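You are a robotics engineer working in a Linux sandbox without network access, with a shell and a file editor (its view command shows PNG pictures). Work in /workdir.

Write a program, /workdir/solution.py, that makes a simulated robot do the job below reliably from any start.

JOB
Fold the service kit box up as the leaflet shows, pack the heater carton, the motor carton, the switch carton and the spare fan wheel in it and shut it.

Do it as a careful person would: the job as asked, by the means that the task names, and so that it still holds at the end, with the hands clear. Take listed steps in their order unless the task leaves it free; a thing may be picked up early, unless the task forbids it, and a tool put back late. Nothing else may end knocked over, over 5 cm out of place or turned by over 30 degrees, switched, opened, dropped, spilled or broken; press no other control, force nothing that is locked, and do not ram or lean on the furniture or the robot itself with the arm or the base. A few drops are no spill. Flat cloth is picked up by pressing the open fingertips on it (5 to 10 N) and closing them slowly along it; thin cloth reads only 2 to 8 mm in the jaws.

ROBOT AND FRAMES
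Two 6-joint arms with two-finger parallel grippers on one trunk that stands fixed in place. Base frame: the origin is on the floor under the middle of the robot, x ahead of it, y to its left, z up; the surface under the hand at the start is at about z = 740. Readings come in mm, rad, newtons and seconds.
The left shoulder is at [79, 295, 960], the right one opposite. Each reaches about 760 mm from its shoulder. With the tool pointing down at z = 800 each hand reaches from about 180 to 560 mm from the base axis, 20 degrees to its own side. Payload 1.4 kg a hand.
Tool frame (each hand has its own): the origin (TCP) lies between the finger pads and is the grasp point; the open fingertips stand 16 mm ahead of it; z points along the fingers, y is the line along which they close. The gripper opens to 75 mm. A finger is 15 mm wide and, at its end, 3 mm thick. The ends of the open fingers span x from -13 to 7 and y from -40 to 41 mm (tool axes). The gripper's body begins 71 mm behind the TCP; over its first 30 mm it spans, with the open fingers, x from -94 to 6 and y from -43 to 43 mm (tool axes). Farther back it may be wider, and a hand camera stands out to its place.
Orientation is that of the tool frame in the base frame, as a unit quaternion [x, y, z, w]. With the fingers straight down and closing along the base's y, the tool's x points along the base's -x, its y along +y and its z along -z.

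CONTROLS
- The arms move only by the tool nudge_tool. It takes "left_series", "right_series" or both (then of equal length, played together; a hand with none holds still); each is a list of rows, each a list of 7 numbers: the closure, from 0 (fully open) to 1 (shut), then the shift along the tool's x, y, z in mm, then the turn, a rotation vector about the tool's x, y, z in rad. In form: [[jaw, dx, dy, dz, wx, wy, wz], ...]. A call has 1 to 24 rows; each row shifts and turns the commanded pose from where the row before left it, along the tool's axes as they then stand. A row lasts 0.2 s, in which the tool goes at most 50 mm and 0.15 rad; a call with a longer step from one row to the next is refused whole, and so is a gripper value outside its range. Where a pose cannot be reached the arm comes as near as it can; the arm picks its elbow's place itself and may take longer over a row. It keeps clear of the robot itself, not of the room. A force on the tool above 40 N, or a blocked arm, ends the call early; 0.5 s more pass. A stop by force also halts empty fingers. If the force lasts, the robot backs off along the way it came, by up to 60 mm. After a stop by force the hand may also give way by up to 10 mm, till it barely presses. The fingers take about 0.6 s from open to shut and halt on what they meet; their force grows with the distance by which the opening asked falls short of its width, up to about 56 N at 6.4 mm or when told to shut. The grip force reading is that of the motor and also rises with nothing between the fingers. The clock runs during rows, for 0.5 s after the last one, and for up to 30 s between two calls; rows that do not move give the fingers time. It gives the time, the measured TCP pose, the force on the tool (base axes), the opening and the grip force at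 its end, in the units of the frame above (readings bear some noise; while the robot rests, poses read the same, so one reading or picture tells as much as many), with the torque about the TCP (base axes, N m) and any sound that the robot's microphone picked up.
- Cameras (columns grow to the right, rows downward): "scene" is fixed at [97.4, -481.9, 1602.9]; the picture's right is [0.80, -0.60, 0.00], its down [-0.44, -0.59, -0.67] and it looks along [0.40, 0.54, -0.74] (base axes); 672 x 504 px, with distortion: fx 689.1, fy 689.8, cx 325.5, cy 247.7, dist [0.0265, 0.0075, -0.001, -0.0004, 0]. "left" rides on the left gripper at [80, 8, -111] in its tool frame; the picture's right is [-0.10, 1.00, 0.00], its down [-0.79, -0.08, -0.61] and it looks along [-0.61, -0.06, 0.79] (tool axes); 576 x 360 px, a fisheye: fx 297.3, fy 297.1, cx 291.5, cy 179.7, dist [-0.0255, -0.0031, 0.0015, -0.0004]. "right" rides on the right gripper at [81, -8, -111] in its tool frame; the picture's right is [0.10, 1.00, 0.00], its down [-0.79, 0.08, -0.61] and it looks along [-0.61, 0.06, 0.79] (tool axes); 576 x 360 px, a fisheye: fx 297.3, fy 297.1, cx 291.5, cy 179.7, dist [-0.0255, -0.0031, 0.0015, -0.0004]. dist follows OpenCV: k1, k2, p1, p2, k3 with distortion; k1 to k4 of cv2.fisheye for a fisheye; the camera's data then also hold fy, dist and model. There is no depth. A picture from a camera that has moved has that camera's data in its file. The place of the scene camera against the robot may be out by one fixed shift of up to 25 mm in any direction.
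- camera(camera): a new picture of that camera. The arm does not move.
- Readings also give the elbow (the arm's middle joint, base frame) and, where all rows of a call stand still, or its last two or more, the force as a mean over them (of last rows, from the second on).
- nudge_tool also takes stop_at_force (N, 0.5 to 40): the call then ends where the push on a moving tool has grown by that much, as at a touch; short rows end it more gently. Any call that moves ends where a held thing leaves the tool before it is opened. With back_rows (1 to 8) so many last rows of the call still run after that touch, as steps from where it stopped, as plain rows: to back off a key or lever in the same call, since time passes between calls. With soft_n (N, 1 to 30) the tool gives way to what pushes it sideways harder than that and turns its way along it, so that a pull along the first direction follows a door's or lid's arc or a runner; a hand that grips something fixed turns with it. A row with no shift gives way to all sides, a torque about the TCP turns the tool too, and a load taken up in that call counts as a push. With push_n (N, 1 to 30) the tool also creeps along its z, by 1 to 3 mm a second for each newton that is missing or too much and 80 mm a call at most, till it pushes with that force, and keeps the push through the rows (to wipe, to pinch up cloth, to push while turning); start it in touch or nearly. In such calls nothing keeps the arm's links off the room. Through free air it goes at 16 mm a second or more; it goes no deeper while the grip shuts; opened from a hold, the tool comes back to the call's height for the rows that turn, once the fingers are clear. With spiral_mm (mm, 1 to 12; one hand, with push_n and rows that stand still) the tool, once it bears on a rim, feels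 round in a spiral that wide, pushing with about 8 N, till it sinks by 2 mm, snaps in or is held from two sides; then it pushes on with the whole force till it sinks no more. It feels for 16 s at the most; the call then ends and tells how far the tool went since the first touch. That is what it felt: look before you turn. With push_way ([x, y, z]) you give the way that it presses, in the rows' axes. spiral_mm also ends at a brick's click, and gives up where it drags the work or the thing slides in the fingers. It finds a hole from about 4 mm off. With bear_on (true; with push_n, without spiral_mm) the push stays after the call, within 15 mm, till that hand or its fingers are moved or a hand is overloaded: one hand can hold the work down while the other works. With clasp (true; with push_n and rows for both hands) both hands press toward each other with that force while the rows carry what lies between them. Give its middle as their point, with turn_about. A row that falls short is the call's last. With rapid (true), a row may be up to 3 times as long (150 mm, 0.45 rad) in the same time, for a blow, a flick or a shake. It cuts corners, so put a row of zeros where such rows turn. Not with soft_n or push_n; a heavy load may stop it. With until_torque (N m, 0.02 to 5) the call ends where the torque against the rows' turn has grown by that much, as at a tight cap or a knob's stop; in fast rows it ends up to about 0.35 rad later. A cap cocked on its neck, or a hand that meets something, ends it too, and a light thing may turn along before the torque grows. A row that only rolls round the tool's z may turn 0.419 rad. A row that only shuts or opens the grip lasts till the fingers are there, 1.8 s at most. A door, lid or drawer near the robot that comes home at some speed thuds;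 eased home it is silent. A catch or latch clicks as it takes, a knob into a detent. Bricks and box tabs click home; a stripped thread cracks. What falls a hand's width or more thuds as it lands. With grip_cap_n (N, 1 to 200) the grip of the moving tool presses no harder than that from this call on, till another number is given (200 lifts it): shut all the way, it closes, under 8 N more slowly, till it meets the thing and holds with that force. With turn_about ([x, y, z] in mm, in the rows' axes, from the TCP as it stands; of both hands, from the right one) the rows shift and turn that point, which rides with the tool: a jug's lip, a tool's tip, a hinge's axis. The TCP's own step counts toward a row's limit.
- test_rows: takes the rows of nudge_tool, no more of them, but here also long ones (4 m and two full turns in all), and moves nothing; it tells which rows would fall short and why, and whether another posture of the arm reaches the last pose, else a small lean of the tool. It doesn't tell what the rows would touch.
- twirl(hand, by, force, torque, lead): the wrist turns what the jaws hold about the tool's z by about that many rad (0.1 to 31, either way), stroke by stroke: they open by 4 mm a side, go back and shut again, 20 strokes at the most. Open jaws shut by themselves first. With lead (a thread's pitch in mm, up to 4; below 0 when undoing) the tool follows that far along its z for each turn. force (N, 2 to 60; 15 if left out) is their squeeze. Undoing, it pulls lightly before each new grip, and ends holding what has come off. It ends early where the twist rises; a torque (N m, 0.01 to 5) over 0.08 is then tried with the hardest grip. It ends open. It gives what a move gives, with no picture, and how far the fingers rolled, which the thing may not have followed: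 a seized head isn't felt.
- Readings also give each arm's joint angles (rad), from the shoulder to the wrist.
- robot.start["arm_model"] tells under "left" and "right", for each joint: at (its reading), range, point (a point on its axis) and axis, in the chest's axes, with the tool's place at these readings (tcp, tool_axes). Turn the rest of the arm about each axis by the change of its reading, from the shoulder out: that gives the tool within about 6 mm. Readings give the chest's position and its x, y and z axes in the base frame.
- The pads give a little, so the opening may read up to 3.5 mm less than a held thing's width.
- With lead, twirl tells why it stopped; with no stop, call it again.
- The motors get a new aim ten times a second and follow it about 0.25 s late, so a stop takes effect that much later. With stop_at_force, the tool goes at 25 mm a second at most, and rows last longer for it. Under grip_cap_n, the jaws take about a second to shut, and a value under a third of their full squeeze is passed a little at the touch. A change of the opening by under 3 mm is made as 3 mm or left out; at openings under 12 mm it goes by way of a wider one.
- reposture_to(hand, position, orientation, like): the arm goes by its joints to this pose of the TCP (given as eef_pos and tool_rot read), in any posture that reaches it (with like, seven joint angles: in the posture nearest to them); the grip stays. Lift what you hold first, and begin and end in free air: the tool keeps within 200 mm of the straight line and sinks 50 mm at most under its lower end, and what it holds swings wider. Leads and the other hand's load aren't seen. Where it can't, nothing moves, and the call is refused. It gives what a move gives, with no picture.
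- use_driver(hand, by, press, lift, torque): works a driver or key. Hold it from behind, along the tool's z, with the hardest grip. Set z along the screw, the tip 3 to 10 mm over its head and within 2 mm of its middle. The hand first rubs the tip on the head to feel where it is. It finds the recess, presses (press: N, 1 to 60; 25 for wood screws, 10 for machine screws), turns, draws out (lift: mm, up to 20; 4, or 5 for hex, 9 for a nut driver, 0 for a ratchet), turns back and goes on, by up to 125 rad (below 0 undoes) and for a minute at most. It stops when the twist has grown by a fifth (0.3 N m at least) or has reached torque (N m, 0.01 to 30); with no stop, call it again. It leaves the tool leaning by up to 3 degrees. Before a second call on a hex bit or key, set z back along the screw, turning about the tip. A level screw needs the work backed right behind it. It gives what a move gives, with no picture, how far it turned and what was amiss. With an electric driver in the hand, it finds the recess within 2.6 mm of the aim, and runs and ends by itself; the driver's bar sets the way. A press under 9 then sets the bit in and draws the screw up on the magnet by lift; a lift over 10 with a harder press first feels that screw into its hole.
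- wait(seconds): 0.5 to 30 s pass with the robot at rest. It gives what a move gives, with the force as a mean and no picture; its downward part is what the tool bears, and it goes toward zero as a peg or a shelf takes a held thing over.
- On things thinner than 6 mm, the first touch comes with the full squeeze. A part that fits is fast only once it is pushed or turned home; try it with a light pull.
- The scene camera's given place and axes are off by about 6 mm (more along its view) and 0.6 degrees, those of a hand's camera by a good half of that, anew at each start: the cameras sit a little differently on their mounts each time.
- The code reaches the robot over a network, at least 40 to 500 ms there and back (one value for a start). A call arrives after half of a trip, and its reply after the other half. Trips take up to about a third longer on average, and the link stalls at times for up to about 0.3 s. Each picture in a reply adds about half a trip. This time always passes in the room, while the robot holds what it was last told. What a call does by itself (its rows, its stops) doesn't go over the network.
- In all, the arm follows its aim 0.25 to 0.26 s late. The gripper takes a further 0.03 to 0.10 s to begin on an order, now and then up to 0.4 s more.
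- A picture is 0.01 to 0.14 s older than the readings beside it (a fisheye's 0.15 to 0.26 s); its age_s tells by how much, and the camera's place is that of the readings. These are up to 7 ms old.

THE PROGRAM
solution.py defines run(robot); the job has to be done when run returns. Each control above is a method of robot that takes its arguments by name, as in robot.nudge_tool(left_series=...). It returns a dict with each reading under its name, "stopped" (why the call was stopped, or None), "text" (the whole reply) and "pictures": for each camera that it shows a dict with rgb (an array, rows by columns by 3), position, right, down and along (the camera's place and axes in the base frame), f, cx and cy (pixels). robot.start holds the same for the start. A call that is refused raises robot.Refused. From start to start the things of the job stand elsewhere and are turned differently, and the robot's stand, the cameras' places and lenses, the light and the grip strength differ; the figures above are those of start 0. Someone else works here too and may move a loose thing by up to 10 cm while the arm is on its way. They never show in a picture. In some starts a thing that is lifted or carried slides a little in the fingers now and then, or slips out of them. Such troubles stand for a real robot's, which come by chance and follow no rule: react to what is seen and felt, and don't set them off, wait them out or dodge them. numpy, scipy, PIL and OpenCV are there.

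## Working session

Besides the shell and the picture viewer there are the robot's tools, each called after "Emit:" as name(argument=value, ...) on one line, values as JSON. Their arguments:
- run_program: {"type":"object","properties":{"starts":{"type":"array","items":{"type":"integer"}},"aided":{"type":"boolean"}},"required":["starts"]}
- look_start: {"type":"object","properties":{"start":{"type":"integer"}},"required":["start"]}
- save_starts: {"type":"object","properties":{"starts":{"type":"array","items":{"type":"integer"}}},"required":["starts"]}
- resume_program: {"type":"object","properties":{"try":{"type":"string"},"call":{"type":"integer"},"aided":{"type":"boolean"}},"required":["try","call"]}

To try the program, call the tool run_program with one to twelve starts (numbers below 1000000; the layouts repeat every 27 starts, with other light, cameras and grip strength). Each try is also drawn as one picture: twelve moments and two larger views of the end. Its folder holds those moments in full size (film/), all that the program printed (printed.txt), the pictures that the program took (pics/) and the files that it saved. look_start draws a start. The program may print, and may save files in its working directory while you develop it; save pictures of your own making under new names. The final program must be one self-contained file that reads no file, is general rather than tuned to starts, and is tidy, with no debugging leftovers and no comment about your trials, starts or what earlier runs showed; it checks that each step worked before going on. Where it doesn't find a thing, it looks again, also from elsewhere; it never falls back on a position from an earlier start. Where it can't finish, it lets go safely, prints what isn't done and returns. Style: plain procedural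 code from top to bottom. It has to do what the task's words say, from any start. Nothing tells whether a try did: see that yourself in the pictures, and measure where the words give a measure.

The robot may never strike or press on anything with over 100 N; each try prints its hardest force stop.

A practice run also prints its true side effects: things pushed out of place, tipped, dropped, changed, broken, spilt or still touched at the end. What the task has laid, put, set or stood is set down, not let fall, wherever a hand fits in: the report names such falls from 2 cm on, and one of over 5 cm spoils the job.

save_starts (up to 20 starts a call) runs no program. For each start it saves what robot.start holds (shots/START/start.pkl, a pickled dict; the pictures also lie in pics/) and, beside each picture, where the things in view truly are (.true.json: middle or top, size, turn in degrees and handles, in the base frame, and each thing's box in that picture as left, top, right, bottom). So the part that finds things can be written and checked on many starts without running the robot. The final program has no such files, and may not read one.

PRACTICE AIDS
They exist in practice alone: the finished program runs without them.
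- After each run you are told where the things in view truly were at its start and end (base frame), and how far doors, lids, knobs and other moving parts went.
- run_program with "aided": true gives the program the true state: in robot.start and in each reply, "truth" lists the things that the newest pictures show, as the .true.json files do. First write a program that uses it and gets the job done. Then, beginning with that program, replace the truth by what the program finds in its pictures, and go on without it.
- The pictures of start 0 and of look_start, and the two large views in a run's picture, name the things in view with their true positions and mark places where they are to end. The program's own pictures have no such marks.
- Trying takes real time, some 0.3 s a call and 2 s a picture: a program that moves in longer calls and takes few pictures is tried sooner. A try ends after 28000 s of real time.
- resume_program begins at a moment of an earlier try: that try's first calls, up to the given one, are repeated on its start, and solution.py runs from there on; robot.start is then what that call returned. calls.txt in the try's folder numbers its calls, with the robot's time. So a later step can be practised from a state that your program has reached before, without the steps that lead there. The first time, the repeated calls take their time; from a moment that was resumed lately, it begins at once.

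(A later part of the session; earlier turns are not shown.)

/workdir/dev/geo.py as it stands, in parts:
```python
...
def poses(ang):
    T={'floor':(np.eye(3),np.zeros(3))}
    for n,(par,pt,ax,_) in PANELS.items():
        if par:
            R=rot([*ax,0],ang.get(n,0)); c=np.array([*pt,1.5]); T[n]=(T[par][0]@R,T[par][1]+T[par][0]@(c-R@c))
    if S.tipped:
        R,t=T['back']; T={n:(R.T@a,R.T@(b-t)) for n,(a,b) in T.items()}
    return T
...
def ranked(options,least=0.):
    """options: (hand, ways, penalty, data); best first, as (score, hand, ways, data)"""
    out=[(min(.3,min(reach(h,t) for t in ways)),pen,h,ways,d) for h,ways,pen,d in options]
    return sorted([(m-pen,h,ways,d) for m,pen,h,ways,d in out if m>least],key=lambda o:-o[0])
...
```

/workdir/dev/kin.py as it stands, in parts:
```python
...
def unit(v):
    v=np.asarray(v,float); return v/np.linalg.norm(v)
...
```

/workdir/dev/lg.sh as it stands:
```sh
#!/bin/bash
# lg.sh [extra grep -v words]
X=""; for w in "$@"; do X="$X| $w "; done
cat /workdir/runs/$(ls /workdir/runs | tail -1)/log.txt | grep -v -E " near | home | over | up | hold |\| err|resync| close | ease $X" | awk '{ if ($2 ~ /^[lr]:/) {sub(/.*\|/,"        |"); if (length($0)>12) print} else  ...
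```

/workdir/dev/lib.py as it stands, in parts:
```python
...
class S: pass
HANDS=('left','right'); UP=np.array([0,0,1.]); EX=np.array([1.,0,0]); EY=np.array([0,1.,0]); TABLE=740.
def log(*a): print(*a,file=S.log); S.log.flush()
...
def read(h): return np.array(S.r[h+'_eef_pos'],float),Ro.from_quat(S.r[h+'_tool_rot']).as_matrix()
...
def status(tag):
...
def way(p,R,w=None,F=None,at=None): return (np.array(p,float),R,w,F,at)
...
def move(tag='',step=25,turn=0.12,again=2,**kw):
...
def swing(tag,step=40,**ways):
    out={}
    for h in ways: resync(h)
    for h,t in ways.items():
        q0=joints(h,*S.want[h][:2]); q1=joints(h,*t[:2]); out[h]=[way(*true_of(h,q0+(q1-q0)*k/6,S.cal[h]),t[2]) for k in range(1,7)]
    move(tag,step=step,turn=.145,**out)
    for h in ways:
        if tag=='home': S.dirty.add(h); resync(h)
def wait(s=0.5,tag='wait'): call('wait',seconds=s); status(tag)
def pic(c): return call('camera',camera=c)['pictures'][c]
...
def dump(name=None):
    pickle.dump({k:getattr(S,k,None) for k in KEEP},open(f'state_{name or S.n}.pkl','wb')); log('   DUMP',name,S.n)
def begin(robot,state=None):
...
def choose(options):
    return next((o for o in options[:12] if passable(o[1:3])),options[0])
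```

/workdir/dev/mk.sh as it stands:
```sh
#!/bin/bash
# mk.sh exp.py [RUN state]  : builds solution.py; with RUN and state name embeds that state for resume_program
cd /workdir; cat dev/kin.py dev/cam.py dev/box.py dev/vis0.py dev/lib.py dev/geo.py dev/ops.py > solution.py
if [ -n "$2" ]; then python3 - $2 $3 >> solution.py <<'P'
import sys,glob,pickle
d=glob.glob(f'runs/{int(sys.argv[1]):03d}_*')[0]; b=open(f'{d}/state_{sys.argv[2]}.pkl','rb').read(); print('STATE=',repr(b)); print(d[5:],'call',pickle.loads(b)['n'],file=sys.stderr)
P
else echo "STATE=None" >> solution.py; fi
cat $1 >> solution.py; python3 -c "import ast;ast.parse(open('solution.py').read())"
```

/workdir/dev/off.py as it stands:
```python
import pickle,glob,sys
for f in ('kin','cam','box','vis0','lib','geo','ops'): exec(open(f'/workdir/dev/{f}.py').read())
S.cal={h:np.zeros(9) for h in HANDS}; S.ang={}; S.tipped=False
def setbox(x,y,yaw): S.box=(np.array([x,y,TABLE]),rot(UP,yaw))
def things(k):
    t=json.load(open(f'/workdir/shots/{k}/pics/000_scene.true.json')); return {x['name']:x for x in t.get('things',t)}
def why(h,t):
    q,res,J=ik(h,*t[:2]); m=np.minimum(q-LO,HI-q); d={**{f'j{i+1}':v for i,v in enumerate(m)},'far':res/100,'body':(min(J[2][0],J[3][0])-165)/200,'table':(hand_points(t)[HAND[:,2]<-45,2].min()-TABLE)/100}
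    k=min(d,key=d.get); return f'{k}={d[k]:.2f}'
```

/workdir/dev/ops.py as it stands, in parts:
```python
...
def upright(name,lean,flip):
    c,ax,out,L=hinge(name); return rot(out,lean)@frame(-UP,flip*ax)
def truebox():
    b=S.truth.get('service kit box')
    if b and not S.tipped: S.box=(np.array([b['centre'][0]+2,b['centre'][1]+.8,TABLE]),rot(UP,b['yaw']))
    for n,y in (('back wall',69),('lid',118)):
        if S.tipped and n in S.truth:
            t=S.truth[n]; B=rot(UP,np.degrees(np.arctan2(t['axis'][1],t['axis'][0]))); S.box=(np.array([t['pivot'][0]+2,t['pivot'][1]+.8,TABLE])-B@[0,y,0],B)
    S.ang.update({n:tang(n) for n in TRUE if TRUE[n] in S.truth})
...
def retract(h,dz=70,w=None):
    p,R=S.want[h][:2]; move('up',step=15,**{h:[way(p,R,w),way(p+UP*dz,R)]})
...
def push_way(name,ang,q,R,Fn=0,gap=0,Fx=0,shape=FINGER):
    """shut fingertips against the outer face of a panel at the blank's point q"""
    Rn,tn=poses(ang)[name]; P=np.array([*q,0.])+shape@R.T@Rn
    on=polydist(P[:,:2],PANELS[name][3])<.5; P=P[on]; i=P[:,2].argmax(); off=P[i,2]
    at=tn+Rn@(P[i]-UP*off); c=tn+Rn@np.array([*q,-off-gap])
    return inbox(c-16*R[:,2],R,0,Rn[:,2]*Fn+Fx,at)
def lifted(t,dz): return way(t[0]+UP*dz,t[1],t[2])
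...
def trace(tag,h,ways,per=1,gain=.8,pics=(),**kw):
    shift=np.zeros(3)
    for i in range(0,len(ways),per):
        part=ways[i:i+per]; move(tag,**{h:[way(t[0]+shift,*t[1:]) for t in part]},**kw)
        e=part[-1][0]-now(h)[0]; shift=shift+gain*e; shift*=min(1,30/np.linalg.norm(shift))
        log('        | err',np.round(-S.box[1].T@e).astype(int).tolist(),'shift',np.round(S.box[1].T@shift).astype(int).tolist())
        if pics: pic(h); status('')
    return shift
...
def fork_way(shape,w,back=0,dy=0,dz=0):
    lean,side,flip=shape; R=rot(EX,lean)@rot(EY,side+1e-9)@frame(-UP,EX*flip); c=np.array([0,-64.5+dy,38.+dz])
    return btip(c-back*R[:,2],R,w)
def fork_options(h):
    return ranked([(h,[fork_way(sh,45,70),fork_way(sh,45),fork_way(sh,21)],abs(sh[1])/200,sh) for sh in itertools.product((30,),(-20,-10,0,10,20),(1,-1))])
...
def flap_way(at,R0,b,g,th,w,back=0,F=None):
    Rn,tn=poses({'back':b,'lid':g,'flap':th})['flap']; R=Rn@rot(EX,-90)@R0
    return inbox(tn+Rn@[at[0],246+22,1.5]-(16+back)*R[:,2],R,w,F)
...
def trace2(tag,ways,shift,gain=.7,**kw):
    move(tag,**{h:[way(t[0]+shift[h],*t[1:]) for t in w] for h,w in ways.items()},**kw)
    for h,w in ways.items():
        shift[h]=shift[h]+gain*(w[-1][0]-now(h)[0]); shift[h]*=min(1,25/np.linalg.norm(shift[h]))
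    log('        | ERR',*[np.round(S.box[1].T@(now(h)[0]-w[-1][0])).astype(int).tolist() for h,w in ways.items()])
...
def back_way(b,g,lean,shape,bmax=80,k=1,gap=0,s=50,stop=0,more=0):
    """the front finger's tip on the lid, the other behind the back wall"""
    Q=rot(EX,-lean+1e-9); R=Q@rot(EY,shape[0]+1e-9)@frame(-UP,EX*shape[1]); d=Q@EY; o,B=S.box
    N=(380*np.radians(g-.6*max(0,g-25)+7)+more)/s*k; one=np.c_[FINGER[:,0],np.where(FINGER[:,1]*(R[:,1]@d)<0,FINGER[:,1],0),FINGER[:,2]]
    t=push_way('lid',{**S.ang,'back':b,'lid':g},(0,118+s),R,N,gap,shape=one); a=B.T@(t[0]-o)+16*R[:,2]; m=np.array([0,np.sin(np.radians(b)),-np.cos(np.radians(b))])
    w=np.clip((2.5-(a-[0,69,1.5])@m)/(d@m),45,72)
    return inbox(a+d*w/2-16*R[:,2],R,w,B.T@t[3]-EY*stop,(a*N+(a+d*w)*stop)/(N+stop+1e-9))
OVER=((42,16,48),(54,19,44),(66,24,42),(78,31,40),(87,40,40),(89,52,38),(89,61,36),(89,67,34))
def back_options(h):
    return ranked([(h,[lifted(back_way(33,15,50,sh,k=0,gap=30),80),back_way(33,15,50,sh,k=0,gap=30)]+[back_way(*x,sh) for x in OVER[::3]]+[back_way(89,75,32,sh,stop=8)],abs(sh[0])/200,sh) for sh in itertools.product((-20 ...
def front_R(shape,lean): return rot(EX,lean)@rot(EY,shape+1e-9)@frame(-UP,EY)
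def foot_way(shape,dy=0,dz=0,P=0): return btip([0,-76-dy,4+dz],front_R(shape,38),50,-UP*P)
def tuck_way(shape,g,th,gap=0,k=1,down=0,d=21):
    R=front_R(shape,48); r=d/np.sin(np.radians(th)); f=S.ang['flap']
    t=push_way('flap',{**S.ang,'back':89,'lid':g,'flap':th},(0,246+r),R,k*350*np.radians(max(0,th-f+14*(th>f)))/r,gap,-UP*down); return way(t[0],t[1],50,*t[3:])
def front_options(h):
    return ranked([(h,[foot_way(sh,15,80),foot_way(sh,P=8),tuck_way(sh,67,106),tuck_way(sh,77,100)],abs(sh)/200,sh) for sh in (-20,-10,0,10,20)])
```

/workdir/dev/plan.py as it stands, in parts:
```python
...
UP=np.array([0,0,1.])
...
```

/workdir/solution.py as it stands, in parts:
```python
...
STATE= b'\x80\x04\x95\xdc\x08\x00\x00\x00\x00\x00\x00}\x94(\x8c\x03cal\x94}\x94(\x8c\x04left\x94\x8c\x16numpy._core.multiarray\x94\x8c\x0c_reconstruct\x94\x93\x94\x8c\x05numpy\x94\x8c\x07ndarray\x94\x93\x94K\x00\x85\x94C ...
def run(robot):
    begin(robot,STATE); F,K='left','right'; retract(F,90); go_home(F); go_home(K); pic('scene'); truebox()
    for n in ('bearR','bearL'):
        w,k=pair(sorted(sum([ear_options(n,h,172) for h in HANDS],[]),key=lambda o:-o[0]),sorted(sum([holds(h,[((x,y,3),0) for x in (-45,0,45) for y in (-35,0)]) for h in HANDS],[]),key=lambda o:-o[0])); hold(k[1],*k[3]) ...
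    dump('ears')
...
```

```bash
cd /workdir
cat > dev/e1.py <<'E'
def run(robot):
    begin(robot,STATE); F,K='left','right'; pic('scene'); truebox()
    k=choose(fork_options(F)); fs=k[3]; S.show=(F,); swing('over',**{F:k[2][0]}); move('fork',step=10,**{F:k[2][1]}); trace('fork',F,[k[2][2]]*2,step=8); S.show=(K,)
    f=S.ang['flap']+5; LIFT=((15,4,60),(30,9,58),(45,14,55),(62,20,50))
    o=choose(ranked([(K,[flap_way((0,246),upright('flap',l,fl),0,0,f,40,60),flap_way((0,246),upright('flap',l,fl),0,0,f,40),flap_way((0,246),upright('flap',l,fl),*LIFT[-1],3)],abs(l)/200,upright('flap',l,fl)) for l in range(-24,25,8) for fl in (1,-1)])); log(o[0])
    P=lambda *a,**k:flap_way((0,246),o[3],*a,**k)
    swing('over',**{K:P(0,0,f,40,60)}); move('down',step=12,**{K:P(0,0,f,40)}); move('grip',grip_cap_n=40,**{K:[P(0,0,f,0)]*5})
    move('lift',step=12,turn=.1,**{K:[P(*x,0) for x in LIFT+LIFT[-1:]]}); pic('scene'); status('')
    move('lower',step=12,turn=.1,**{K:[P(45,12,55,0),P(28,8,55,0),P(28,8,55,34),P(28,8,55,34)]}); move('out',step=12,grip_cap_n=200,**{K:P(28,8,55,34,60)}); pic('scene'); truebox(); status(''); dump('lifted')
    sh=choose(back_options(K))[3]; b,g=S.ang['back'],S.ang['lid']; first=back_way(b,g,52,sh,k=0,s=112); first=way(first[0]+S.box[1]@[0,40,0],*first[1:3])
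    swing('over',**{K:lifted(first,110)}); move('down',step=12,**{K:first})
    move('under',step=8,**{K:[back_way(b,g,52,sh,k=0,s=112),back_way(b+12,g+4,50,sh,k=.5,s=105),back_way(48,16,48,sh,s=85)]}); pic('scene'); status('')
    for x in OVER[1:-1]: move('shut',step=8,**{K:[back_way(*x,sh)]*2}); pic('scene'); status('')
    dump('over'); S.show=HANDS
    move('out',step=8,**{F:[fork_way(fs,30),fork_way(fs,30,25),fork_way(fs,30,70)]}); move('shut',step=8,**{K:[back_way(*OVER[-1],sh)]*2}); pic('scene'); truebox(); status('')
    fr=front_options(F)[0][3]; g=S.ang['lid']; f=S.ang['flap']; swing('over',**{F:tuck_way(fr,g,f,45,0)}); move('near',step=8,**{F:tuck_way(fr,g,f,4,0)}); dump('ready')
    for gg,th,dn in ((g,70,0),(66,85,0),(67,97,0),(68,106,0),(73,106,2),(78,103,4)):
        t=tuck_way(fr,gg,th,down=dn,k=.8); N=(S.box[1].T@t[3])[1]
        move('tuck',step=6,**{F:[t]*2,K:[back_way(89,gg,33,sh,stop=max(0,N-4),k=.8)]*2}); pic('scene'); status('')
    dump('in')
    move('off',step=8,**{F:[tuck_way(fr,78,95,k=0),tuck_way(fr,78,90,40,0)],K:[back_way(89,78,31,sh,more=150)]*2}); pic('scene'); status('')
    for gg in (85,90): move('press',step=6,**{K:[back_way(89,gg,28,sh,more=350)]*3}); pic('scene'); status('')
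    dump('shut'); move('off',step=6,**{K:[back_way(89,90,28,sh,k=0),back_way(89,90,28,sh,k=0,gap=30)]}); wait(3); pic('scene'); status('')
E
dev/mk.sh dev/e1.py 81 packed
```

```text
081_start5 call 554
```

Emit:
resume_program(try="081_start5", call=554, aided=true)

```text
start 5: the program crashed; ended at 1126 s after 6 calls; force stops 0; side effects: none; picture: runs/082_start5/film.png
truly, at the start (base frame, mm): service kit box middle [423.0, 6.0, 741.0], turned 172.0 degrees; heater carton middle [442.0, 275.0, 753.0], turned 2.0 degrees; service kit box inside top [422.0, 4.0, 743.0], turned 172.0 degrees; motor carton middle [692.0, 149.0, 753.0], turned -20.0 degrees; switch carton middle [465.0, -357.0, 751.0], turned -180.0 degrees; spare fan wheel middle [513.0, -282.0, 748.0], turned -163.0 degrees; service kit box right side middle [312.0, 20.0, 741.0], turned to 0.0 degrees (shut 90.0, open 0.0); service kit box right front ear middle [325.0, 114.0, 741.0], turned to -0.0 degrees (shut 90.0, open 0.0); service kit box right lid wing middle [299.0, -165.0, 741.0], turned to 0.0 degrees (shut 90.0, open 0.0); service kit box right back ear middle [300.0, -72.0, 741.0], turned to 0.0 degrees (shut 90.0, open 0.0); service kit box lid middle [399.0, -175.0, 741.0], turned to -0.0 degrees (shut 90.0, open 0.0); service kit box back wall middle [410.0, -87.0, 741.0], turned to -0.0 degrees (shut 90.0, open 0.0); service kit box front wall middle [435.0, 99.0, 741.0], turned to -0.0 degrees (shut 90.0, open 0.0); service kit box wall top middle [439.0, 126.0, 741.0], turned to -0.0 degrees (shut 90.0, open 0.0); service kit box lid flap middle [388.0, -258.0, 741.0], turned to 0.0 degrees (shut 90.0, open 0.0); service kit box inner wall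 middle [442.0, 153.0, 741.0], turned to -0.0 degrees (shut 90.0, open 0.0)
truly, at the end (base frame, mm): service kit box middle [393.0, 57.0, 741.0], turned 180.0 degrees; heater carton middle [410.0, 24.0, 756.0], turned 0.0 degrees; service kit box inside top [393.0, 56.0, 743.0], turned 180.0 degrees; motor carton middle [433.0, 77.0, 756.0], turned -1.0 degrees; switch carton middle [465.0, -357.0, 751.0], turned -180.0 degrees; spare fan wheel middle [514.0, -288.0, 748.0], turned -168.0 degrees; service kit box wall top middle [394.0, 123.0, 791.0], turned to 88.7 degrees (shut 90.0, open 0.0); service kit box front wall middle [394.0, 127.0, 766.0], turned to 89.4 degrees (shut 90.0, open 0.0); service kit box inner wall middle [394.0, 120.0, 767.0], turned to 90.4 degrees (shut 90.0, open 0.0); service kit box right front ear middle [336.0, 124.0, 766.0], turned to 89.6 degrees (shut 90.0, open 0.0); service kit box left side middle [480.0, 57.0, 766.0], turned to 89.1 degrees (shut 90.0, open 0.0); service kit box right side middle [306.0, 58.0, 766.0], turned to 89.1 degrees (shut 90.0, open 0.0); service kit box left back ear middle [452.0, -7.0, 766.0], turned to 93.0 degrees (shut 90.0, open 0.0); service kit box right back ear middle [334.0, -7.0, 766.0], turned to 92.8 degrees (shut 90.0, open 0.0); service kit box back wall middle [393.0, -36.0, 742.0], turned to 0.0 degrees (shut 90.0, open 0.0); service kit box lid flap middle [392.0, -201.0, 757.0], turned to 51.3 degrees (shut 90.0, open 0.0)
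truly, parts that move: service kit box right side turns from 90 (shut) to 0 (open) degrees: 0 at the start, 0 to 89.3 on the way, 89.1 at the end; service kit box right front ear turns from 90 (shut) to 0 (open) degrees: -0 at the start, -0 to 89.6 on the way, 89.6 at the end; service kit box right lid wing turns from 90 (shut) to 0 (open) degrees: 0 at the start, 0 to 172 on the way, 97.5 at the end; service kit box right back ear turns from 90 (shut) to 0 (open) degrees: 0 at the start, 0 to 172 on the way, 92.8 at the end; service kit box lid turns from 90 (shut) to 0 (open) degrees: -0 at the start, -0 to -0 on the way, -0 at the end; service kit box back wall turns from 90 (shut) to 0 (open) degrees: -0 at the start, -0.5 to -0 on the way, 0 at the end; service kit box front wall turns from 90 (shut) to 0 (open) degrees: -0 at the start, -0 to 89.4 on the way, 89.4 at the end; service kit box wall top turns from 90 (shut) to 0 (open) degrees: -0 at the start, -0 to 88.8 on the way, 88.7 at the end
Traceback (most recent call last):
  File "solution.py", line 795, in run
    o=choose(ranked([(K,[flap_way((0,246),upright('flap',l,fl),0,0,f,40,60),flap_way((0,246),upright('flap',l,fl),0,0,f,40),flap_way((0,246),upright('flap',l,fl),*LIFT[-1],3)],abs(l)/200,upright('flap',l,fl)) for l in range(-24,25,8) for fl in (1,-1)])); log(o[0])
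  File "solution.py", line 328, in choose
    return next((o for o in options[:12] if passable(o[1:3])),options[0])
                                                              ~~~~~~~^^^
IndexError: list index out of range
```

```bash
cd /workdir; N=70 dev/lg.sh down grip fork
```

```text
(no output)
```

```bash
cd /workdir; python3 - <<'P'
exec(open('/workdir/dev/off.py').read())
setbox(395,58,180)
for l in (-16,0,16):
  for fl in (1,-1):
    R0=upright('flap',l,fl); print(l,fl,[why('right',flap_way((0,246),R0,*x)) for x in ((0,0,56,40,60),(0,0,56,40),(30,9,58,3),(45,14,55,3),(55,17,42,3),(62,20,50,3))])
P
```

```text
-16 1 ['j4=0.23', 'table=0.39', 'j4=-0.03', 'j4=-0.56', 'j4=-0.59', 'far=-0.97']
-16 -1 ['j6=-0.79', 'j6=-0.88', 'j6=-0.60', 'j4=-0.32', 'j4=-0.60', 'j4=-0.83']
0 1 ['j4=0.73', 'table=0.50', 'j4=0.36', 'j4=-0.17', 'j4=-0.46', 'far=-0.68']
0 -1 ['j6=-0.94', 'j6=-1.07', 'j6=-0.54', 'j6=-0.29', 'j6=-0.23', 'j4=-0.73']
16 1 ['j3=0.84', 'table=0.47', 'j4=0.72', 'j4=0.24', 'j4=0.06', 'j4=-0.53']
16 -1 ['j6=-1.02', 'j6=-0.86', 'j6=-0.51', 'j6=-0.29', 'j6=-0.22', 'j4=-0.25']
```

```bash
cd /workdir; sed -i 's/LIFT=((15,4,60),(30,9,58),(45,14,55),(62,20,50))/LIFT=((15,4,58),(30,9,52),(42,13,46),(52,16,40))/; s/P(45,12,55,0),P(28,8,55,0),P(28,8,55,34),P(28,8,55,34)/P(38,12,50,0),P(18,7,52,0),P(18,7,52,34),P(18,7,52,34)/; s/P(28,8,55,34,60)/P(18,7,52,34,60)/' dev/e1.py; dev/mk.sh dev/e1.py 81 packed
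```

```text
081_start5 call 554
```

Emit:
resume_program(try="081_start5", call=554, aided=true)

```text
start 5: the program ran to its end; ended at 1201 s after 59 calls; force stops 0; side effects: svc box lid is still touched; picture: runs/083_start5/film.png
truly, at the start (base frame, mm): service kit box middle [423.0, 6.0, 741.0], turned 172.0 degrees; heater carton middle [442.0, 275.0, 753.0], turned 2.0 degrees; service kit box inside top [422.0, 4.0, 743.0], turned 172.0 degrees; motor carton middle [692.0, 149.0, 753.0], turned -20.0 degrees; switch carton middle [465.0, -357.0, 751.0], turned -180.0 degrees; spare fan wheel middle [513.0, -282.0, 748.0], turned -163.0 degrees; service kit box right side middle [312.0, 20.0, 741.0], turned to 0.0 degrees (shut 90.0, open 0.0); service kit box right front ear middle [325.0, 114.0, 741.0], turned to -0.0 degrees (shut 90.0, open 0.0); service kit box right lid wing middle [299.0, -165.0, 741.0], turned to 0.0 degrees (shut 90.0, open 0.0); service kit box right back ear middle [300.0, -72.0, 741.0], turned to 0.0 degrees (shut 90.0, open 0.0); service kit box lid middle [399.0, -175.0, 741.0], turned to -0.0 degrees (shut 90.0, open 0.0); service kit box back wall middle [410.0, -87.0, 741.0], turned to -0.0 degrees (shut 90.0, open 0.0); service kit box front wall middle [435.0, 99.0, 741.0], turned to -0.0 degrees (shut 90.0, open 0.0); service kit box wall top middle [439.0, 126.0, 741.0], turned to -0.0 degrees (shut 90.0, open 0.0); service kit box lid flap middle [388.0, -258.0, 741.0], turned to 0.0 degrees (shut 90.0, open 0.0); service kit box inner wall middle [442.0, 153.0, 741.0], turned to -0.0 degrees (shut 90.0, open 0.0)
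truly, at the end (base frame, mm): service kit box middle [391.0, 70.0, 741.0], turned 178.0 degrees; heater carton middle [407.0, 35.0, 756.0], turned -2.0 degrees; service kit box inside top [391.0, 68.0, 743.0], turned 178.0 degrees; motor carton middle [431.0, 88.0, 756.0], turned -2.0 degrees; switch carton middle [465.0, -357.0, 751.0], turned -180.0 degrees; spare fan wheel middle [514.0, -288.0, 748.0], turned -168.0 degrees; service kit box lid middle [390.0, 53.0, 820.0], turned to 68.3 degrees (shut 90.0, open 0.0); service kit box back wall middle [389.0, -2.0, 766.0], turned to 84.1 degrees (shut 90.0, open 0.0); service kit box wall top middle [392.0, 136.0, 791.0], turned to 88.7 degrees (shut 90.0, open 0.0); service kit box lid flap middle [392.0, 128.0, 843.0], turned to 46.0 degrees (shut 90.0, open 0.0); service kit box front wall middle [393.0, 139.0, 766.0], turned to 89.4 degrees (shut 90.0, open 0.0); service kit box right back ear middle [329.0, 6.0, 766.0], turned to 89.6 degrees (shut 90.0, open 0.0); service kit box inner wall middle [392.0, 132.0, 767.0], turned to 90.5 degrees (shut 90.0, open 0.0); service kit box left back ear middle [448.0, 2.0, 766.0], turned to 89.5 degrees (shut 90.0, open 0.0); service kit box right lid wing middle [311.0, 66.0, 805.0], turned to 96.7 degrees (shut 90.0, open 0.0); service kit box right front ear middle [335.0, 137.0, 766.0], turned to 89.6 degrees (shut 90.0, open 0.0)
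truly, parts that move: service kit box right side turns from 90 (shut) to 0 (open) degrees: 0 at the start, 0 to 89.1 on the way, 89.1 at the end; service kit box right front ear turns from 90 (shut) to 0 (open) degrees: -0 at the start, -0 to 89.6 on the way, 89.6 at the end; service kit box right lid wing turns from 90 (shut) to 0 (open) degrees: 0 at the start, 0 to 97.5 on the way, 96.7 at the end; service kit box right back ear turns from 90 (shut) to 0 (open) degrees: 0 at the start, 0 to 92.8 on the way, 89.6 at the end; service kit box lid turns from 90 (shut) to 0 (open) degrees: -0 at the start, -0 to 88.7 on the way, 68.3 at the end; service kit box back wall turns from 90 (shut) to 0 (open) degrees: -0 at the start, -0 to 90.6 on the way, 84.1 at the end; service kit box front wall turns from 90 (shut) to 0 (open) degrees: -0 at the start, -0 to 89.4 on the way, 89.4 at the end; service kit box wall top turns from 90 (shut) to 0 (open) degrees: -0 at the start, -0 to 88.7 on the way, 88.7 at the end
```

```bash
cd /workdir; N=70 dev/lg.sh down grip fork
```

```text
0.18
#565 lift r:[1,151,181] e[1,10,2] F[5,8,-2] o2 g37 | 392 62 745 y179 t3 lf=49 l=13
#567 lower r:[0,236,92] e[0,0,0] F[-1,-1,0] o34 g0 | 391 63 741 y180 t0 lf=55
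#568 out r:[27,249,143] e[2,0,-3] F[0,-2,-4] o34 g0
   DUMP lifted 569
#574 under r:[2,157,97] e[2,-1,1] F[0,1,-1] o45 g0 | 391 63 744 y180 t2 l=9
        |  bwl=49
#576 shut r:[0,125,85] e[0,-7,12] F[0,3,2] o45 g0 | 391 64 742 y180 t0 bwl=64
        | 391 64 741 y180 t0 
#578 shut r:[2,100,87] e[1,-9,6] F[4,2,0] o45 g0 | 391 64 742 y180 t0 l=9 bwl=78
#580 shut r:[2,77,87] e[2,-6,3] F[1,1,1] o45 g0 | 391 64 741 y180 t0 bwl=91
#582 shut r:[3,63,74] e[3,2,-3] F[4,4,4] o45 g0 | 391 65 741 y180 t0 l=29
#584 shut r:[3,53,63] e[3,1,-4] F[2,3,3] o51 g0 |  l=49
#586 shut r:[3,54,63] e[3,4,2] F[2,4,6] o54 g0 | 390 65 741 y179 t0 
#588 out l:[2,-101,94] e[1,-1,-4] F[-4,1,-3] o30 g0 r:[3,51,62] e[3,1,2] F[2,2,4] o54 g1 | 390 69 741 y180 t0 l=50 lf=52
#589 shut l:[2,-101,94] e[1,-1,-4] F[-1,1,-1] o30 g0 r:[3,47,52] e[3,-2,-4] F[-1,0,4] o57 g1 | 390 69 741 y179 t0 l=65
   DUMP ready 592
#593 tuck l:[7,-60,82] e[7,3,-10] F[-4,0,-1] o50 g0 r:[2,51,51] e[2,2,-7] F[1,2,1] o57 g0 |  lf=65 l=69
#595 tuck l:[8,-56,79] e[7,3,-8] F[-2,-6,1] o49 g0 r:[3,43,53] e[3,-5,-5] F[3,6,3] o57 g2 | 390 70 741 y179 t0 lf=77 bwl=89 l=72
#597 tuck l:[7,-51,83] e[6,5,0] F[0,-9,2] o49 g0 r:[3,43,53] e[3,-5,-3] F[-2,7,3] o57 g3 |  lf=76 bwl=86 l=75
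#599 tuck l:[6,-50,84] e[6,5,4] F[0,-12,2] o49 g0 r:[3,43,54] e[3,-5,-2] F[2,12,2] o58 g3 | 390 70 742 y179 t0 bwl=85 l=75 rbe=89 lbe=89
#601 tuck l:[6,-50,80] e[6,7,12] F[2,-12,6] o49 g0 r:[3,44,53] e[3,-4,2] F[1,13,5] o58 g4 | 390 70 742 y179 t1 lf=78 l=77
#603 tuck l:[6,-49,78] e[6,10,19] F[4,-13,9] o49 g0 r:[2,43,52] e[2,-4,5] F[0,10,7] o61 g3 | 391 69 741 y179 t0 rlw=97 llw=98
   DUMP in 604
#605 off l:[0,-101,70] e[0,1,1] F[1,1,0] o49 g0 r:[2,48,40] e[2,1,-8] F[0,1,7] o58 g1 | 391 68 741 y179 t0 bwl=87 l=86 lf=46
#607 press l:[0,-101,70] e[0,1,1] F[1,0,0] o49 g0 r:[3,48,39] e[3,2,-5] F[2,1,12] o58 g3 |  bwl=88 l=88 lf=30
#609 press l:[0,-101,70] e[0,1,1] F[1,1,1] o49 g0 r:[2,49,37] e[2,3,-1] F[0,-1,14] o59 g3 |  l=89 lf=23
   DUMP shut 610
#611 off l:[0,-101,70] e[0,1,1] F[0,0,0] o49 g0 r:[4,48,65] e[4,1,-4] F[-1,1,-2] o58 g0 | 391 70 741 y178 t0 l=68 bwl=84 lf=46
#612 wait l:[0,-101,70] e[0,1,1] F[0,1,1] o49 g0 r:[4,47,65] e[4,1,-4] F[1,0,-1] o58 g0
```

```bash
cd /workdir; python3 - <<'P'
s=open('dev/ops.py').read()
a=s.index('def tuck_way'); b=s.index('def front_options')
s=s[:a]+'''def tuck_way(shape,g,th,gap=0,k=1,down=0,d=21):
    R=front_R(shape,48); r=d/np.sin(np.radians(th)); f=S.ang['flap']; o,B=S.box; ang={**S.ang,'back':87,'lid':g,'flap':th}
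    t=push_way('flap',ang,(0,246+r),R,0,gap); u=unit(o+B@[0,71,50]-t[4]); n=B@poses(ang)['flap'][0][:,2]
    return way(t[0],t[1],50,u*k*350*np.radians(max(0,min(th-f+14*(th>f),.4*th+22)))/r/(u@n)-UP*down,t[4])
'''+s[b:]
open('dev/ops.py','w').write(s)
P
cat > dev/e1.py <<'E'
def run(robot):
    begin(robot,STATE); F,K='left','right'; fs=(30,0,1); sh=(0,1); p,R=S.want[F][:2]
    move('out',step=8,**{F:[way(p,R,30),way(p-25*R[:,2],R),way(p-70*R[:,2],R)]}); trace('shut',K,[back_way(88,62,36,sh)]*2,step=8); pic('scene'); truebox(); status('')
    fr=front_options(F)[0][3]; g=S.ang['lid']+S.ang['back']-87; f=S.ang['flap']; swing('over',**{F:tuck_way(fr,g,f,45,0)}); move('near',step=8,**{F:tuck_way(fr,g,f,4,0)}); dump('ready')
    shift={h:np.zeros(3) for h in HANDS}
    for gg,th,dn in ((63,70,0),(63,85,0),(64,97,0),(65,106,0),(69,106,0),(74,106,1),(80,104,3)):
        t=tuck_way(fr,gg,th,down=dn,k=.9); N=(S.box[1].T@t[3])[1]
        trace2('tuck',{F:[t]*2,K:[back_way(88,gg-1,34,sh,stop=max(0,N-4),k=.9)]*2},shift,gain=.4,step=6); pic('scene'); status('')
    dump('in')
    move('off',step=8,**{F:[tuck_way(fr,78,95,k=0),tuck_way(fr,78,90,40,0)],K:[back_way(89,78,31,sh,more=150)]*2}); pic('scene'); status('')
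    for gg in (85,90): move('press',step=6,**{K:[back_way(89,gg,28,sh,more=350)]*3}); pic('scene'); status('')
    dump('shut'); move('off',step=6,**{K:[back_way(89,90,28,sh,k=0),back_way(89,90,28,sh,k=0,gap=30)]}); retract(K,60); wait(3); pic('scene'); status('')
E
dev/mk.sh dev/e1.py 83 over
```

```text
083_start5 call 587
```

Emit:
resume_program(try="083_start5", call=587, aided=true)

```text
start 5: the program ran to its end; ended at 1203 s after 30 calls; force stops 0; side effects: svc box lid is still touched; picture: runs/084_start5/film.png
truly, at the start (base frame, mm): service kit box middle [423.0, 6.0, 741.0], turned 172.0 degrees; heater carton middle [442.0, 275.0, 753.0], turned 2.0 degrees; service kit box inside top [422.0, 4.0, 743.0], turned 172.0 degrees; motor carton middle [692.0, 149.0, 753.0], turned -20.0 degrees; switch carton middle [465.0, -357.0, 751.0], turned -180.0 degrees; spare fan wheel middle [513.0, -282.0, 748.0], turned -163.0 degrees; service kit box right side middle [312.0, 20.0, 741.0], turned to 0.0 degrees (shut 90.0, open 0.0); service kit box right front ear middle [325.0, 114.0, 741.0], turned to -0.0 degrees (shut 90.0, open 0.0); service kit box right lid wing middle [299.0, -165.0, 741.0], turned to 0.0 degrees (shut 90.0, open 0.0); service kit box right back ear middle [300.0, -72.0, 741.0], turned to 0.0 degrees (shut 90.0, open 0.0); service kit box lid middle [399.0, -175.0, 741.0], turned to -0.0 degrees (shut 90.0, open 0.0); service kit box back wall middle [410.0, -87.0, 741.0], turned to -0.0 degrees (shut 90.0, open 0.0); service kit box front wall middle [435.0, 99.0, 741.0], turned to -0.0 degrees (shut 90.0, open 0.0); service kit box wall top middle [439.0, 126.0, 741.0], turned to -0.0 degrees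 (shut 90.0, open 0.0); service kit box lid flap middle [388.0, -258.0, 741.0], turned to 0.0 degrees (shut 90.0, open 0.0); service kit box inner wall middle [442.0, 153.0, 741.0], turned to -0.0 degrees (shut 90.0, open 0.0)
truly, at the end (base frame, mm): service kit box middle [391.0, 96.0, 741.0], turned 177.0 degrees; heater carton middle [407.0, 59.0, 756.0], turned -4.0 degrees; motor carton middle [433.0, 111.0, 756.0], turned -5.0 degrees; switch carton middle [465.0, -357.0, 751.0], turned -180.0 degrees; spare fan wheel middle [514.0, -288.0, 748.0], turned -168.0 degrees; service kit box wall top middle [395.0, 162.0, 791.0], turned to 88.7 degrees (shut 90.0, open 0.0); service kit box lid middle [388.0, 33.0, 844.0], turned to 49.1 degrees (shut 90.0, open 0.0); service kit box front wall middle [396.0, 165.0, 766.0], turned to 89.4 degrees (shut 90.0, open 0.0); service kit box lid flap middle [391.0, 80.0, 904.0], turned to 60.2 degrees (shut 90.0, open 0.0); service kit box right lid wing middle [309.0, 56.0, 840.0], turned to 97.1 degrees (shut 90.0, open 0.0); service kit box left lid wing middle [468.0, 46.0, 840.0], turned to 98.3 degrees (shut 90.0, open 0.0); service kit box back wall middle [387.0, 17.0, 764.0], turned to 65.5 degrees (shut 90.0, open 0.0); service kit box right back ear middle [328.0, 33.0, 766.0], turned to 89.4 degrees (shut 90.0, open 0.0); service kit box left back ear middle [447.0, 27.0, 766.0], turned to 89.4 degrees (shut 90.0, open 0.0); service kit box right side middle [305.0, 101.0, 766.0], turned to 89.1 degrees (shut 90.0, open 0.0); service kit box left side middle [478.0, 91.0, 766.0], turned to 89.1 degrees (shut 90.0, open 0.0)
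truly, parts that move: service kit box right side turns from 90 (shut) to 0 (open) degrees: 0 at the start, 0 to 89.1 on the way, 89.1 at the end; service kit box right front ear turns from 90 (shut) to 0 (open) degrees: -0 at the start, -0 to 89.6 on the way, 89.6 at the end; service kit box right lid wing turns from 90 (shut) to 0 (open) degrees: 0 at the start, 0 to 97.5 on the way, 97.1 at the end; service kit box right back ear turns from 90 (shut) to 0 (open) degrees: 0 at the start, 0 to 92.8 on the way, 89.4 at the end; service kit box lid turns from 90 (shut) to 0 (open) degrees: -0 at the start, -0 to 73.7 on the way, 49.1 at the end; service kit box back wall turns from 90 (shut) to 0 (open) degrees: -0 at the start, -0 to 90.6 on the way, 65.5 at the end; service kit box front wall turns from 90 (shut) to 0 (open) degrees: -0 at the start, -0 to 89.4 on the way, 89.4 at the end; service kit box wall top turns from 90 (shut) to 0 (open) degrees: -0 at the start, -0 to 88.7 on the way, 88.7 at the end
```

```bash
cd /workdir; N=70 dev/lg.sh down grip fork ERR
```

```text
#588 out l:[0,-94,93] e[1,-1,-4] F[5,0,0] o30 g0 r:[3,51,62] e[3,1,2] F[2,3,5] o54 g0 | 390 68 741 y179 t0 l=50 lf=52
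#589 shut l:[0,-94,93] e[1,0,-4] F[1,0,-1] o30 g0 r:[3,51,61] e[3,1,0] F[-3,0,4] o54 g1 |  l=52
#590 shut l:[0,-94,93] e[1,-1,-4] F[1,1,-2] o30 g0 r:[3,50,58] e[6,0,-2] F[3,4,4] o54 g0 |  l=55
   DUMP ready 593
#594 tuck l:[4,-53,105] e[4,5,3] F[0,-7,3] o50 g0 r:[1,46,58] e[1,-4,-4] F[0,6,1] o54 g0 | 393 77 741 y178 t0 lf=88 bwl=89 l=58
#596 tuck l:[5,-49,98] e[7,6,1] F[2,-6,4] o50 g0 r:[2,41,61] e[2,-11,-2] F[-1,6,1] o54 g1 | 392 75 741 y178 t0 lf=94 l=65 bwl=85
#598 tuck l:[8,-40,88] e[11,14,-5] F[0,-3,1] o50 g0 r:[1,30,69] e[2,-25,6] F[0,4,1] o54 g0 | 392 84 741 y177 t0 lf=142 l=50 bwl=91
#600 tuck l:[8,-39,85] e[14,18,-6] F[4,-2,0] o50 g0 r:[0,24,74] e[2,-38,14] F[-2,2,1] o54 g0 | 392 92 741 y178 t0 lf=140 l=48 bwl=89
#602 tuck l:[7,-41,83] e[15,24,-2] F[4,0,1] o50 g0 r:[-1,26,73] e[1,-44,21] F[0,0,2] o57 g0 |  lf=133 l=49 bwl=87
#604 tuck l:[5,-45,74] e[15,26,0] F[2,0,0] o50 g0 r:[-1,25,70] e[0,-44,25] F[2,2,4] o60 g0 | 392 93 741 y178 t0 lf=114 l=52 bwl=86
#606 tuck l:[2,-51,61] e[14,27,1] F[0,0,1] o50 g0 r:[-1,23,62] e[0,-44,25] F[0,2,3] o60 g0 |  lf=76 bwl=90
   DUMP in 607
#608 off l:[1,-100,70] e[1,0,-5] F[1,1,-2] o50 g0 r:[0,43,48] e[0,-4,0] F[-1,0,8] o60 g2 |  lf=47 bwl=85 l=71 lbe=89 rbe=89
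#610 press l:[2,-102,67] e[1,-2,-8] F[1,-1,-2] o50 g1 r:[1,43,47] e[1,-3,3] F[0,1,14] o60 g4 |  lf=43 l=73
#612 press l:[2,-103,66] e[2,-3,-8] F[1,-1,-1] o50 g1 r:[0,44,46] e[0,-2,7] F[0,1,15] o60 g3 |  lf=41 l=74
   DUMP shut 613
#614 off l:[1,-102,68] e[1,-2,-7] F[0,-1,-1] o50 g0 r:[4,48,65] e[4,2,-4] F[0,1,-1] o60 g0 | 392 94 741 y177 t0 bwl=82 l=54 lf=60
#616 wait l:[1,-102,68] e[1,-2,-7] F[0,0,-1] o50 g0 r:[3,49,125] e[3,2,-4] F[0,0,0] o60 g0
```

```bash
cd /workdir; python3 - <<'P'
s=open('dev/ops.py').read()
a=s.index('def tuck_way'); b=s.index('def front_options')
s=s[:a]+'''def tuck_way(shape,g,th,gap=0,k=1,down=0,r=28,share=.8):
    R=front_R(shape,44); f=S.ang['flap']; o,B=S.box; ang={**S.ang,'back':88,'lid':g,'flap':th}; T=poses(ang)
    t=push_way('flap',ang,(0,246+r),R,0,gap); p=B.T@(t[4]-o); u,v=[p-T['lid'][1]-T['lid'][0]@[0,y,1.5] for y in (246,118)]
    F=np.r_[0,np.linalg.solve([[-u[2],u[1]],[-v[2],v[1]]],[200*np.radians(max(0,th-f+12*(th>f))),230*share])]
    return way(t[0],t[1],50,B@F*k-UP*down,t[4])
'''+s[b:]
s=s.replace("shift[h]*=min(1,25/np.linalg.norm(shift[h]))","shift[h]*=min(1,45/np.linalg.norm(shift[h]))")
open('dev/ops.py','w').write(s)
P
cat > dev/e1.py <<'E'
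def run(robot):
    begin(robot,STATE); F,K='left','right'; fs=(30,0,1); sh=(0,1); p,R=S.want[F][:2]; shift={h:np.zeros(3) for h in HANDS}
    move('out',step=8,**{F:[way(p,R,30),way(p-25*R[:,2],R),way(p-70*R[:,2],R)]}); pic('scene'); truebox()
    for i in range(3): trace2('shut',{K:[back_way(88,67,34,sh)]*2},shift,step=8); pic('scene'); truebox(); status('')
    fr=front_options(F)[0][3]; g=S.ang['lid']+S.ang['back']-88; f=S.ang['flap']; swing('over',**{F:tuck_way(fr,g,f,45,0)}); trace2('near',{F:[tuck_way(fr,g,f,5,0)]},shift,step=8); dump('ready')
    for gg,th,dn in ((67,60,0),(67,70,0),(67,80,0),(67,90,0),(68,98,0),(68,104,0),(72,104,0),(76,104,1)):
        t=tuck_way(fr,gg,th,down=dn,r=28 if gg<74 else 26); N=(S.box[1].T@t[3])[1]
        trace2('tuck',{F:[t]*2,K:[back_way(88,gg,34,sh,stop=max(0,N-2),k=.3)]*2},shift,gain=.6,step=6); pic('scene'); status('')
    dump('in')
    move('off',step=8,**{F:[tuck_way(fr,76,95,k=0),tuck_way(fr,76,90,40,0)],K:[back_way(89,78,31,sh,more=100)]*2}); pic('scene'); status('')
    for gg in (85,90): move('press',step=6,**{K:[back_way(89,gg,28,sh,more=350)]*3}); pic('scene'); status('')
    dump('shut'); move('off',step=6,**{K:[back_way(89,90,28,sh,k=0),back_way(89,90,28,sh,k=0,gap=30)]}); retract(K,60); wait(3); pic('scene'); status('')
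E
dev/mk.sh dev/e1.py 83 over
```

```text
083_start5 call 587
```

Emit:
resume_program(try="083_start5", call=587, aided=true)

```text
start 5: the program ran to its end; ended at 1205 s after 36 calls; force stops 0; side effects: svc box lid is still touched; picture: runs/085_start5/film.png
truly, at the start (base frame, mm): service kit box middle [423.0, 6.0, 741.0], turned 172.0 degrees; heater carton middle [442.0, 275.0, 753.0], turned 2.0 degrees; service kit box inside top [422.0, 4.0, 743.0], turned 172.0 degrees; motor carton middle [692.0, 149.0, 753.0], turned -20.0 degrees; switch carton middle [465.0, -357.0, 751.0], turned -180.0 degrees; spare fan wheel middle [513.0, -282.0, 748.0], turned -163.0 degrees; service kit box right side middle [312.0, 20.0, 741.0], turned to 0.0 degrees (shut 90.0, open 0.0); service kit box right front ear middle [325.0, 114.0, 741.0], turned to -0.0 degrees (shut 90.0, open 0.0); service kit box right lid wing middle [299.0, -165.0, 741.0], turned to 0.0 degrees (shut 90.0, open 0.0); service kit box right back ear middle [300.0, -72.0, 741.0], turned to 0.0 degrees (shut 90.0, open 0.0); service kit box lid middle [399.0, -175.0, 741.0], turned to -0.0 degrees (shut 90.0, open 0.0); service kit box back wall middle [410.0, -87.0, 741.0], turned to -0.0 degrees (shut 90.0, open 0.0); service kit box front wall middle [435.0, 99.0, 741.0], turned to -0.0 degrees (shut 90.0, open 0.0); service kit box wall top middle [439.0, 126.0, 741.0], turned to -0.0 degrees (shut 90.0, open 0.0); service kit box lid flap middle [388.0, -258.0, 741.0], turned to 0.0 degrees (shut 90.0, open 0.0); service kit box inner wall middle [442.0, 153.0, 741.0], turned to -0.0 degrees (shut 90.0, open 0.0)
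truly, at the end (base frame, mm): service kit box middle [408.0, 125.0, 741.0], turned 166.0 degrees; heater carton middle [417.0, 85.0, 756.0], turned -14.0 degrees; service kit box inside top [408.0, 123.0, 743.0], turned 166.0 degrees; motor carton middle [452.0, 131.0, 756.0], turned -15.0 degrees; switch carton middle [465.0, -357.0, 751.0], turned -180.0 degrees; spare fan wheel middle [514.0, -288.0, 748.0], turned -168.0 degrees; service kit box wall top middle [424.0, 189.0, 791.0], turned to 88.7 degrees (shut 90.0, open 0.0); service kit box lid middle [390.0, 51.0, 847.0], turned to 41.0 degrees (shut 90.0, open 0.0); service kit box right front ear middle [368.0, 203.0, 766.0], turned to 89.6 degrees (shut 90.0, open 0.0); service kit box front wall middle [425.0, 192.0, 766.0], turned to 89.4 degrees (shut 90.0, open 0.0); service kit box lid flap middle [397.0, 81.0, 922.0], turned to 38.7 degrees (shut 90.0, open 0.0); service kit box left lid wing middle [471.0, 49.0, 846.0], turned to 98.6 degrees (shut 90.0, open 0.0); service kit box right side middle [324.0, 146.0, 766.0], turned to 89.1 degrees (shut 90.0, open 0.0); service kit box right lid wing middle [317.0, 88.0, 846.0], turned to 97.4 degrees (shut 90.0, open 0.0); service kit box back wall middle [389.0, 47.0, 763.0], turned to 62.5 degrees (shut 90.0, open 0.0); service kit box left back ear middle [450.0, 48.0, 766.0], turned to 92.9 degrees (shut 90.0, open 0.0)
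truly, parts that move: service kit box right side turns from 90 (shut) to 0 (open) degrees: 0 at the start, 0 to 89.1 on the way, 89.1 at the end; service kit box right front ear turns from 90 (shut) to 0 (open) degrees: -0 at the start, -0 to 89.6 on the way, 89.6 at the end; service kit box right lid wing turns from 90 (shut) to 0 (open) degrees: 0 at the start, 0 to 97.5 on the way, 97.4 at the end; service kit box right back ear turns from 90 (shut) to 0 (open) degrees: 0 at the start, 0 to 92.9 on the way, 92.7 at the end; service kit box lid turns from 90 (shut) to 0 (open) degrees: -0 at the start, -0 to 65 on the way, 41 at the end; service kit box back wall turns from 90 (shut) to 0 (open) degrees: -0 at the start, -0 to 90.6 on the way, 62.5 at the end; service kit box front wall turns from 90 (shut) to 0 (open) degrees: -0 at the start, -0 to 89.4 on the way, 89.4 at the end; service kit box wall top turns from 90 (shut) to 0 (open) degrees: -0 at the start, -0 to 88.7 on the way, 88.7 at the end
```

```bash
cd /workdir; N=70 dev/lg.sh down grip fork
```

```text
#588 out l:[0,-94,93] e[1,0,-4] F[0,0,0] o30 g0 r:[4,51,62] e[4,2,2] F[2,3,5] o54 g0 | 390 68 741 y180 t0 l=50 lf=52
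#590 shut l:[-1,-91,92] e[1,-2,-5] F[1,-1,-1] o30 g0 r:[2,54,58] e[2,4,1] F[3,6,7] o57 g0 | 390 70 741 y179 t0 l=55
        | ERR [2, 4, 1]
#592 shut l:[0,-91,92] e[1,-4,-5] F[1,-1,-3] o30 g0 r:[2,52,58] e[3,6,2] F[2,4,7] o57 g0 | 391 73 741 y179 t0 
        | ERR [1, 3, 1]
#594 shut l:[1,-91,91] e[0,-7,-6] F[-1,-1,-2] o30 g0 r:[2,52,58] e[4,7,3] F[1,6,7] o57 g0 | 392 77 741 y179 t0 lf=54
        | ERR [2, 2, 1]
        | ERR [-2, -5, -1]
   DUMP ready 597
#598 tuck l:[3,-68,86] e[1,-1,-4] F[-2,-1,1] o50 g0 r:[-3,45,60] e[0,2,5] F[2,2,2] o57 g0 | 403 93 741 y170 t0 lf=38 l=51
        | ERR [3, 2, -4] [-3, -4, 2]
#600 tuck l:[5,-62,84] e[5,2,-5] F[5,2,2] o50 g0 r:[-4,41,60] e[-2,-5,6] F[-1,2,3] o57 g0 | 404 97 741 y171 t0 l=50
        | ERR [5, 4, -2] [-4, -8, 2]
#602 tuck l:[4,-58,82] e[7,5,-5] F[2,0,0] o50 g0 r:[-4,39,60] e[-5,-11,8] F[-3,1,2] o57 g0 | 403 99 741 y171 t0 l=49
        | ERR [4, 5, -1] [-4, -10, 2]
#604 tuck l:[4,-55,81] e[9,9,-4] F[1,0,1] o50 g0 r:[-1,39,60] e[-4,-17,10] F[-3,-1,0] o57 g0 | 402 101 741 y170 t0 l=46
        | ERR [4, 5, 1] [0, -10, 3]
#606 tuck l:[1,-53,79] e[8,11,-2] F[5,0,2] o50 g0 r:[0,38,60] e[-3,-23,11] F[-2,-1,1] o57 g0 |  l=45
        | ERR [1, 4, 2] [1, -10, 3]
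#608 tuck l:[1,-52,78] e[8,12,-1] F[0,0,0] o50 g0 r:[1,40,60] e[-2,-27,13] F[-2,0,0] o57 g0 |  l=44
        | ERR [0, 3, 2] [1, -8, 3]
#610 tuck l:[2,-53,70] e[10,15,1] F[1,0,1] o50 g0 r:[1,43,58] e[-1,-28,16] F[2,1,2] o57 g0 |  bwl=90
        | ERR [2, 4, 3] [2, -4, 5]
#612 tuck l:[2,-55,60] e[10,17,0] F[1,1,1] o50 g0 r:[0,42,56] e[-1,-31,21] F[0,0,2] o60 g0 | 402 102 741 y170 t0 bwl=90
        | ERR [1, 3, 0] [0, -4, 6]
   DUMP in 613
#614 off l:[2,-101,69] e[2,2,-2] F[3,1,0] o50 g0 r:[3,48,46] e[3,2,-2] F[1,2,7] o60 g1 |  l=58
#616 press l:[2,-102,68] e[2,1,-3] F[1,-1,0] o50 g0 r:[3,49,44] e[3,3,1] F[1,2,15] o58 g3 |  lf=36 l=64
#618 press l:[2,-103,68] e[2,0,-3] F[0,-1,-1] o50 g0 r:[3,49,44] e[3,3,5] F[1,2,16] o58 g3 |  lf=33 l=65
   DUMP shut 619
#620 off l:[2,-103,67] e[2,-1,-3] F[-1,-1,0] o50 g0 r:[5,50,64] e[5,3,-5] F[0,0,-1] o57 g0 | 408 124 741 y166 t0 l=42 bwl=72
#622 wait l:[2,-103,68] e[2,-1,-3] F[0,-1,0] o50 g0 r:[3,48,125] e[3,2,-4] F[1,-1,-1] o57 g0
```

```bash
cd /workdir; sed -i 's/way(p-70\*R\[:,2\],R)\]/way(p-60*R[:,2],R),way(p-60*R[:,2]+S.box[1]@[0,-45,10],R)]/; s/for i in range(3): trace2(.shut./for i in range(2): trace2("shut"/' dev/e1.py; dev/mk.sh dev/e1.py 83 over
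```

```text
083_start5 call 587
```

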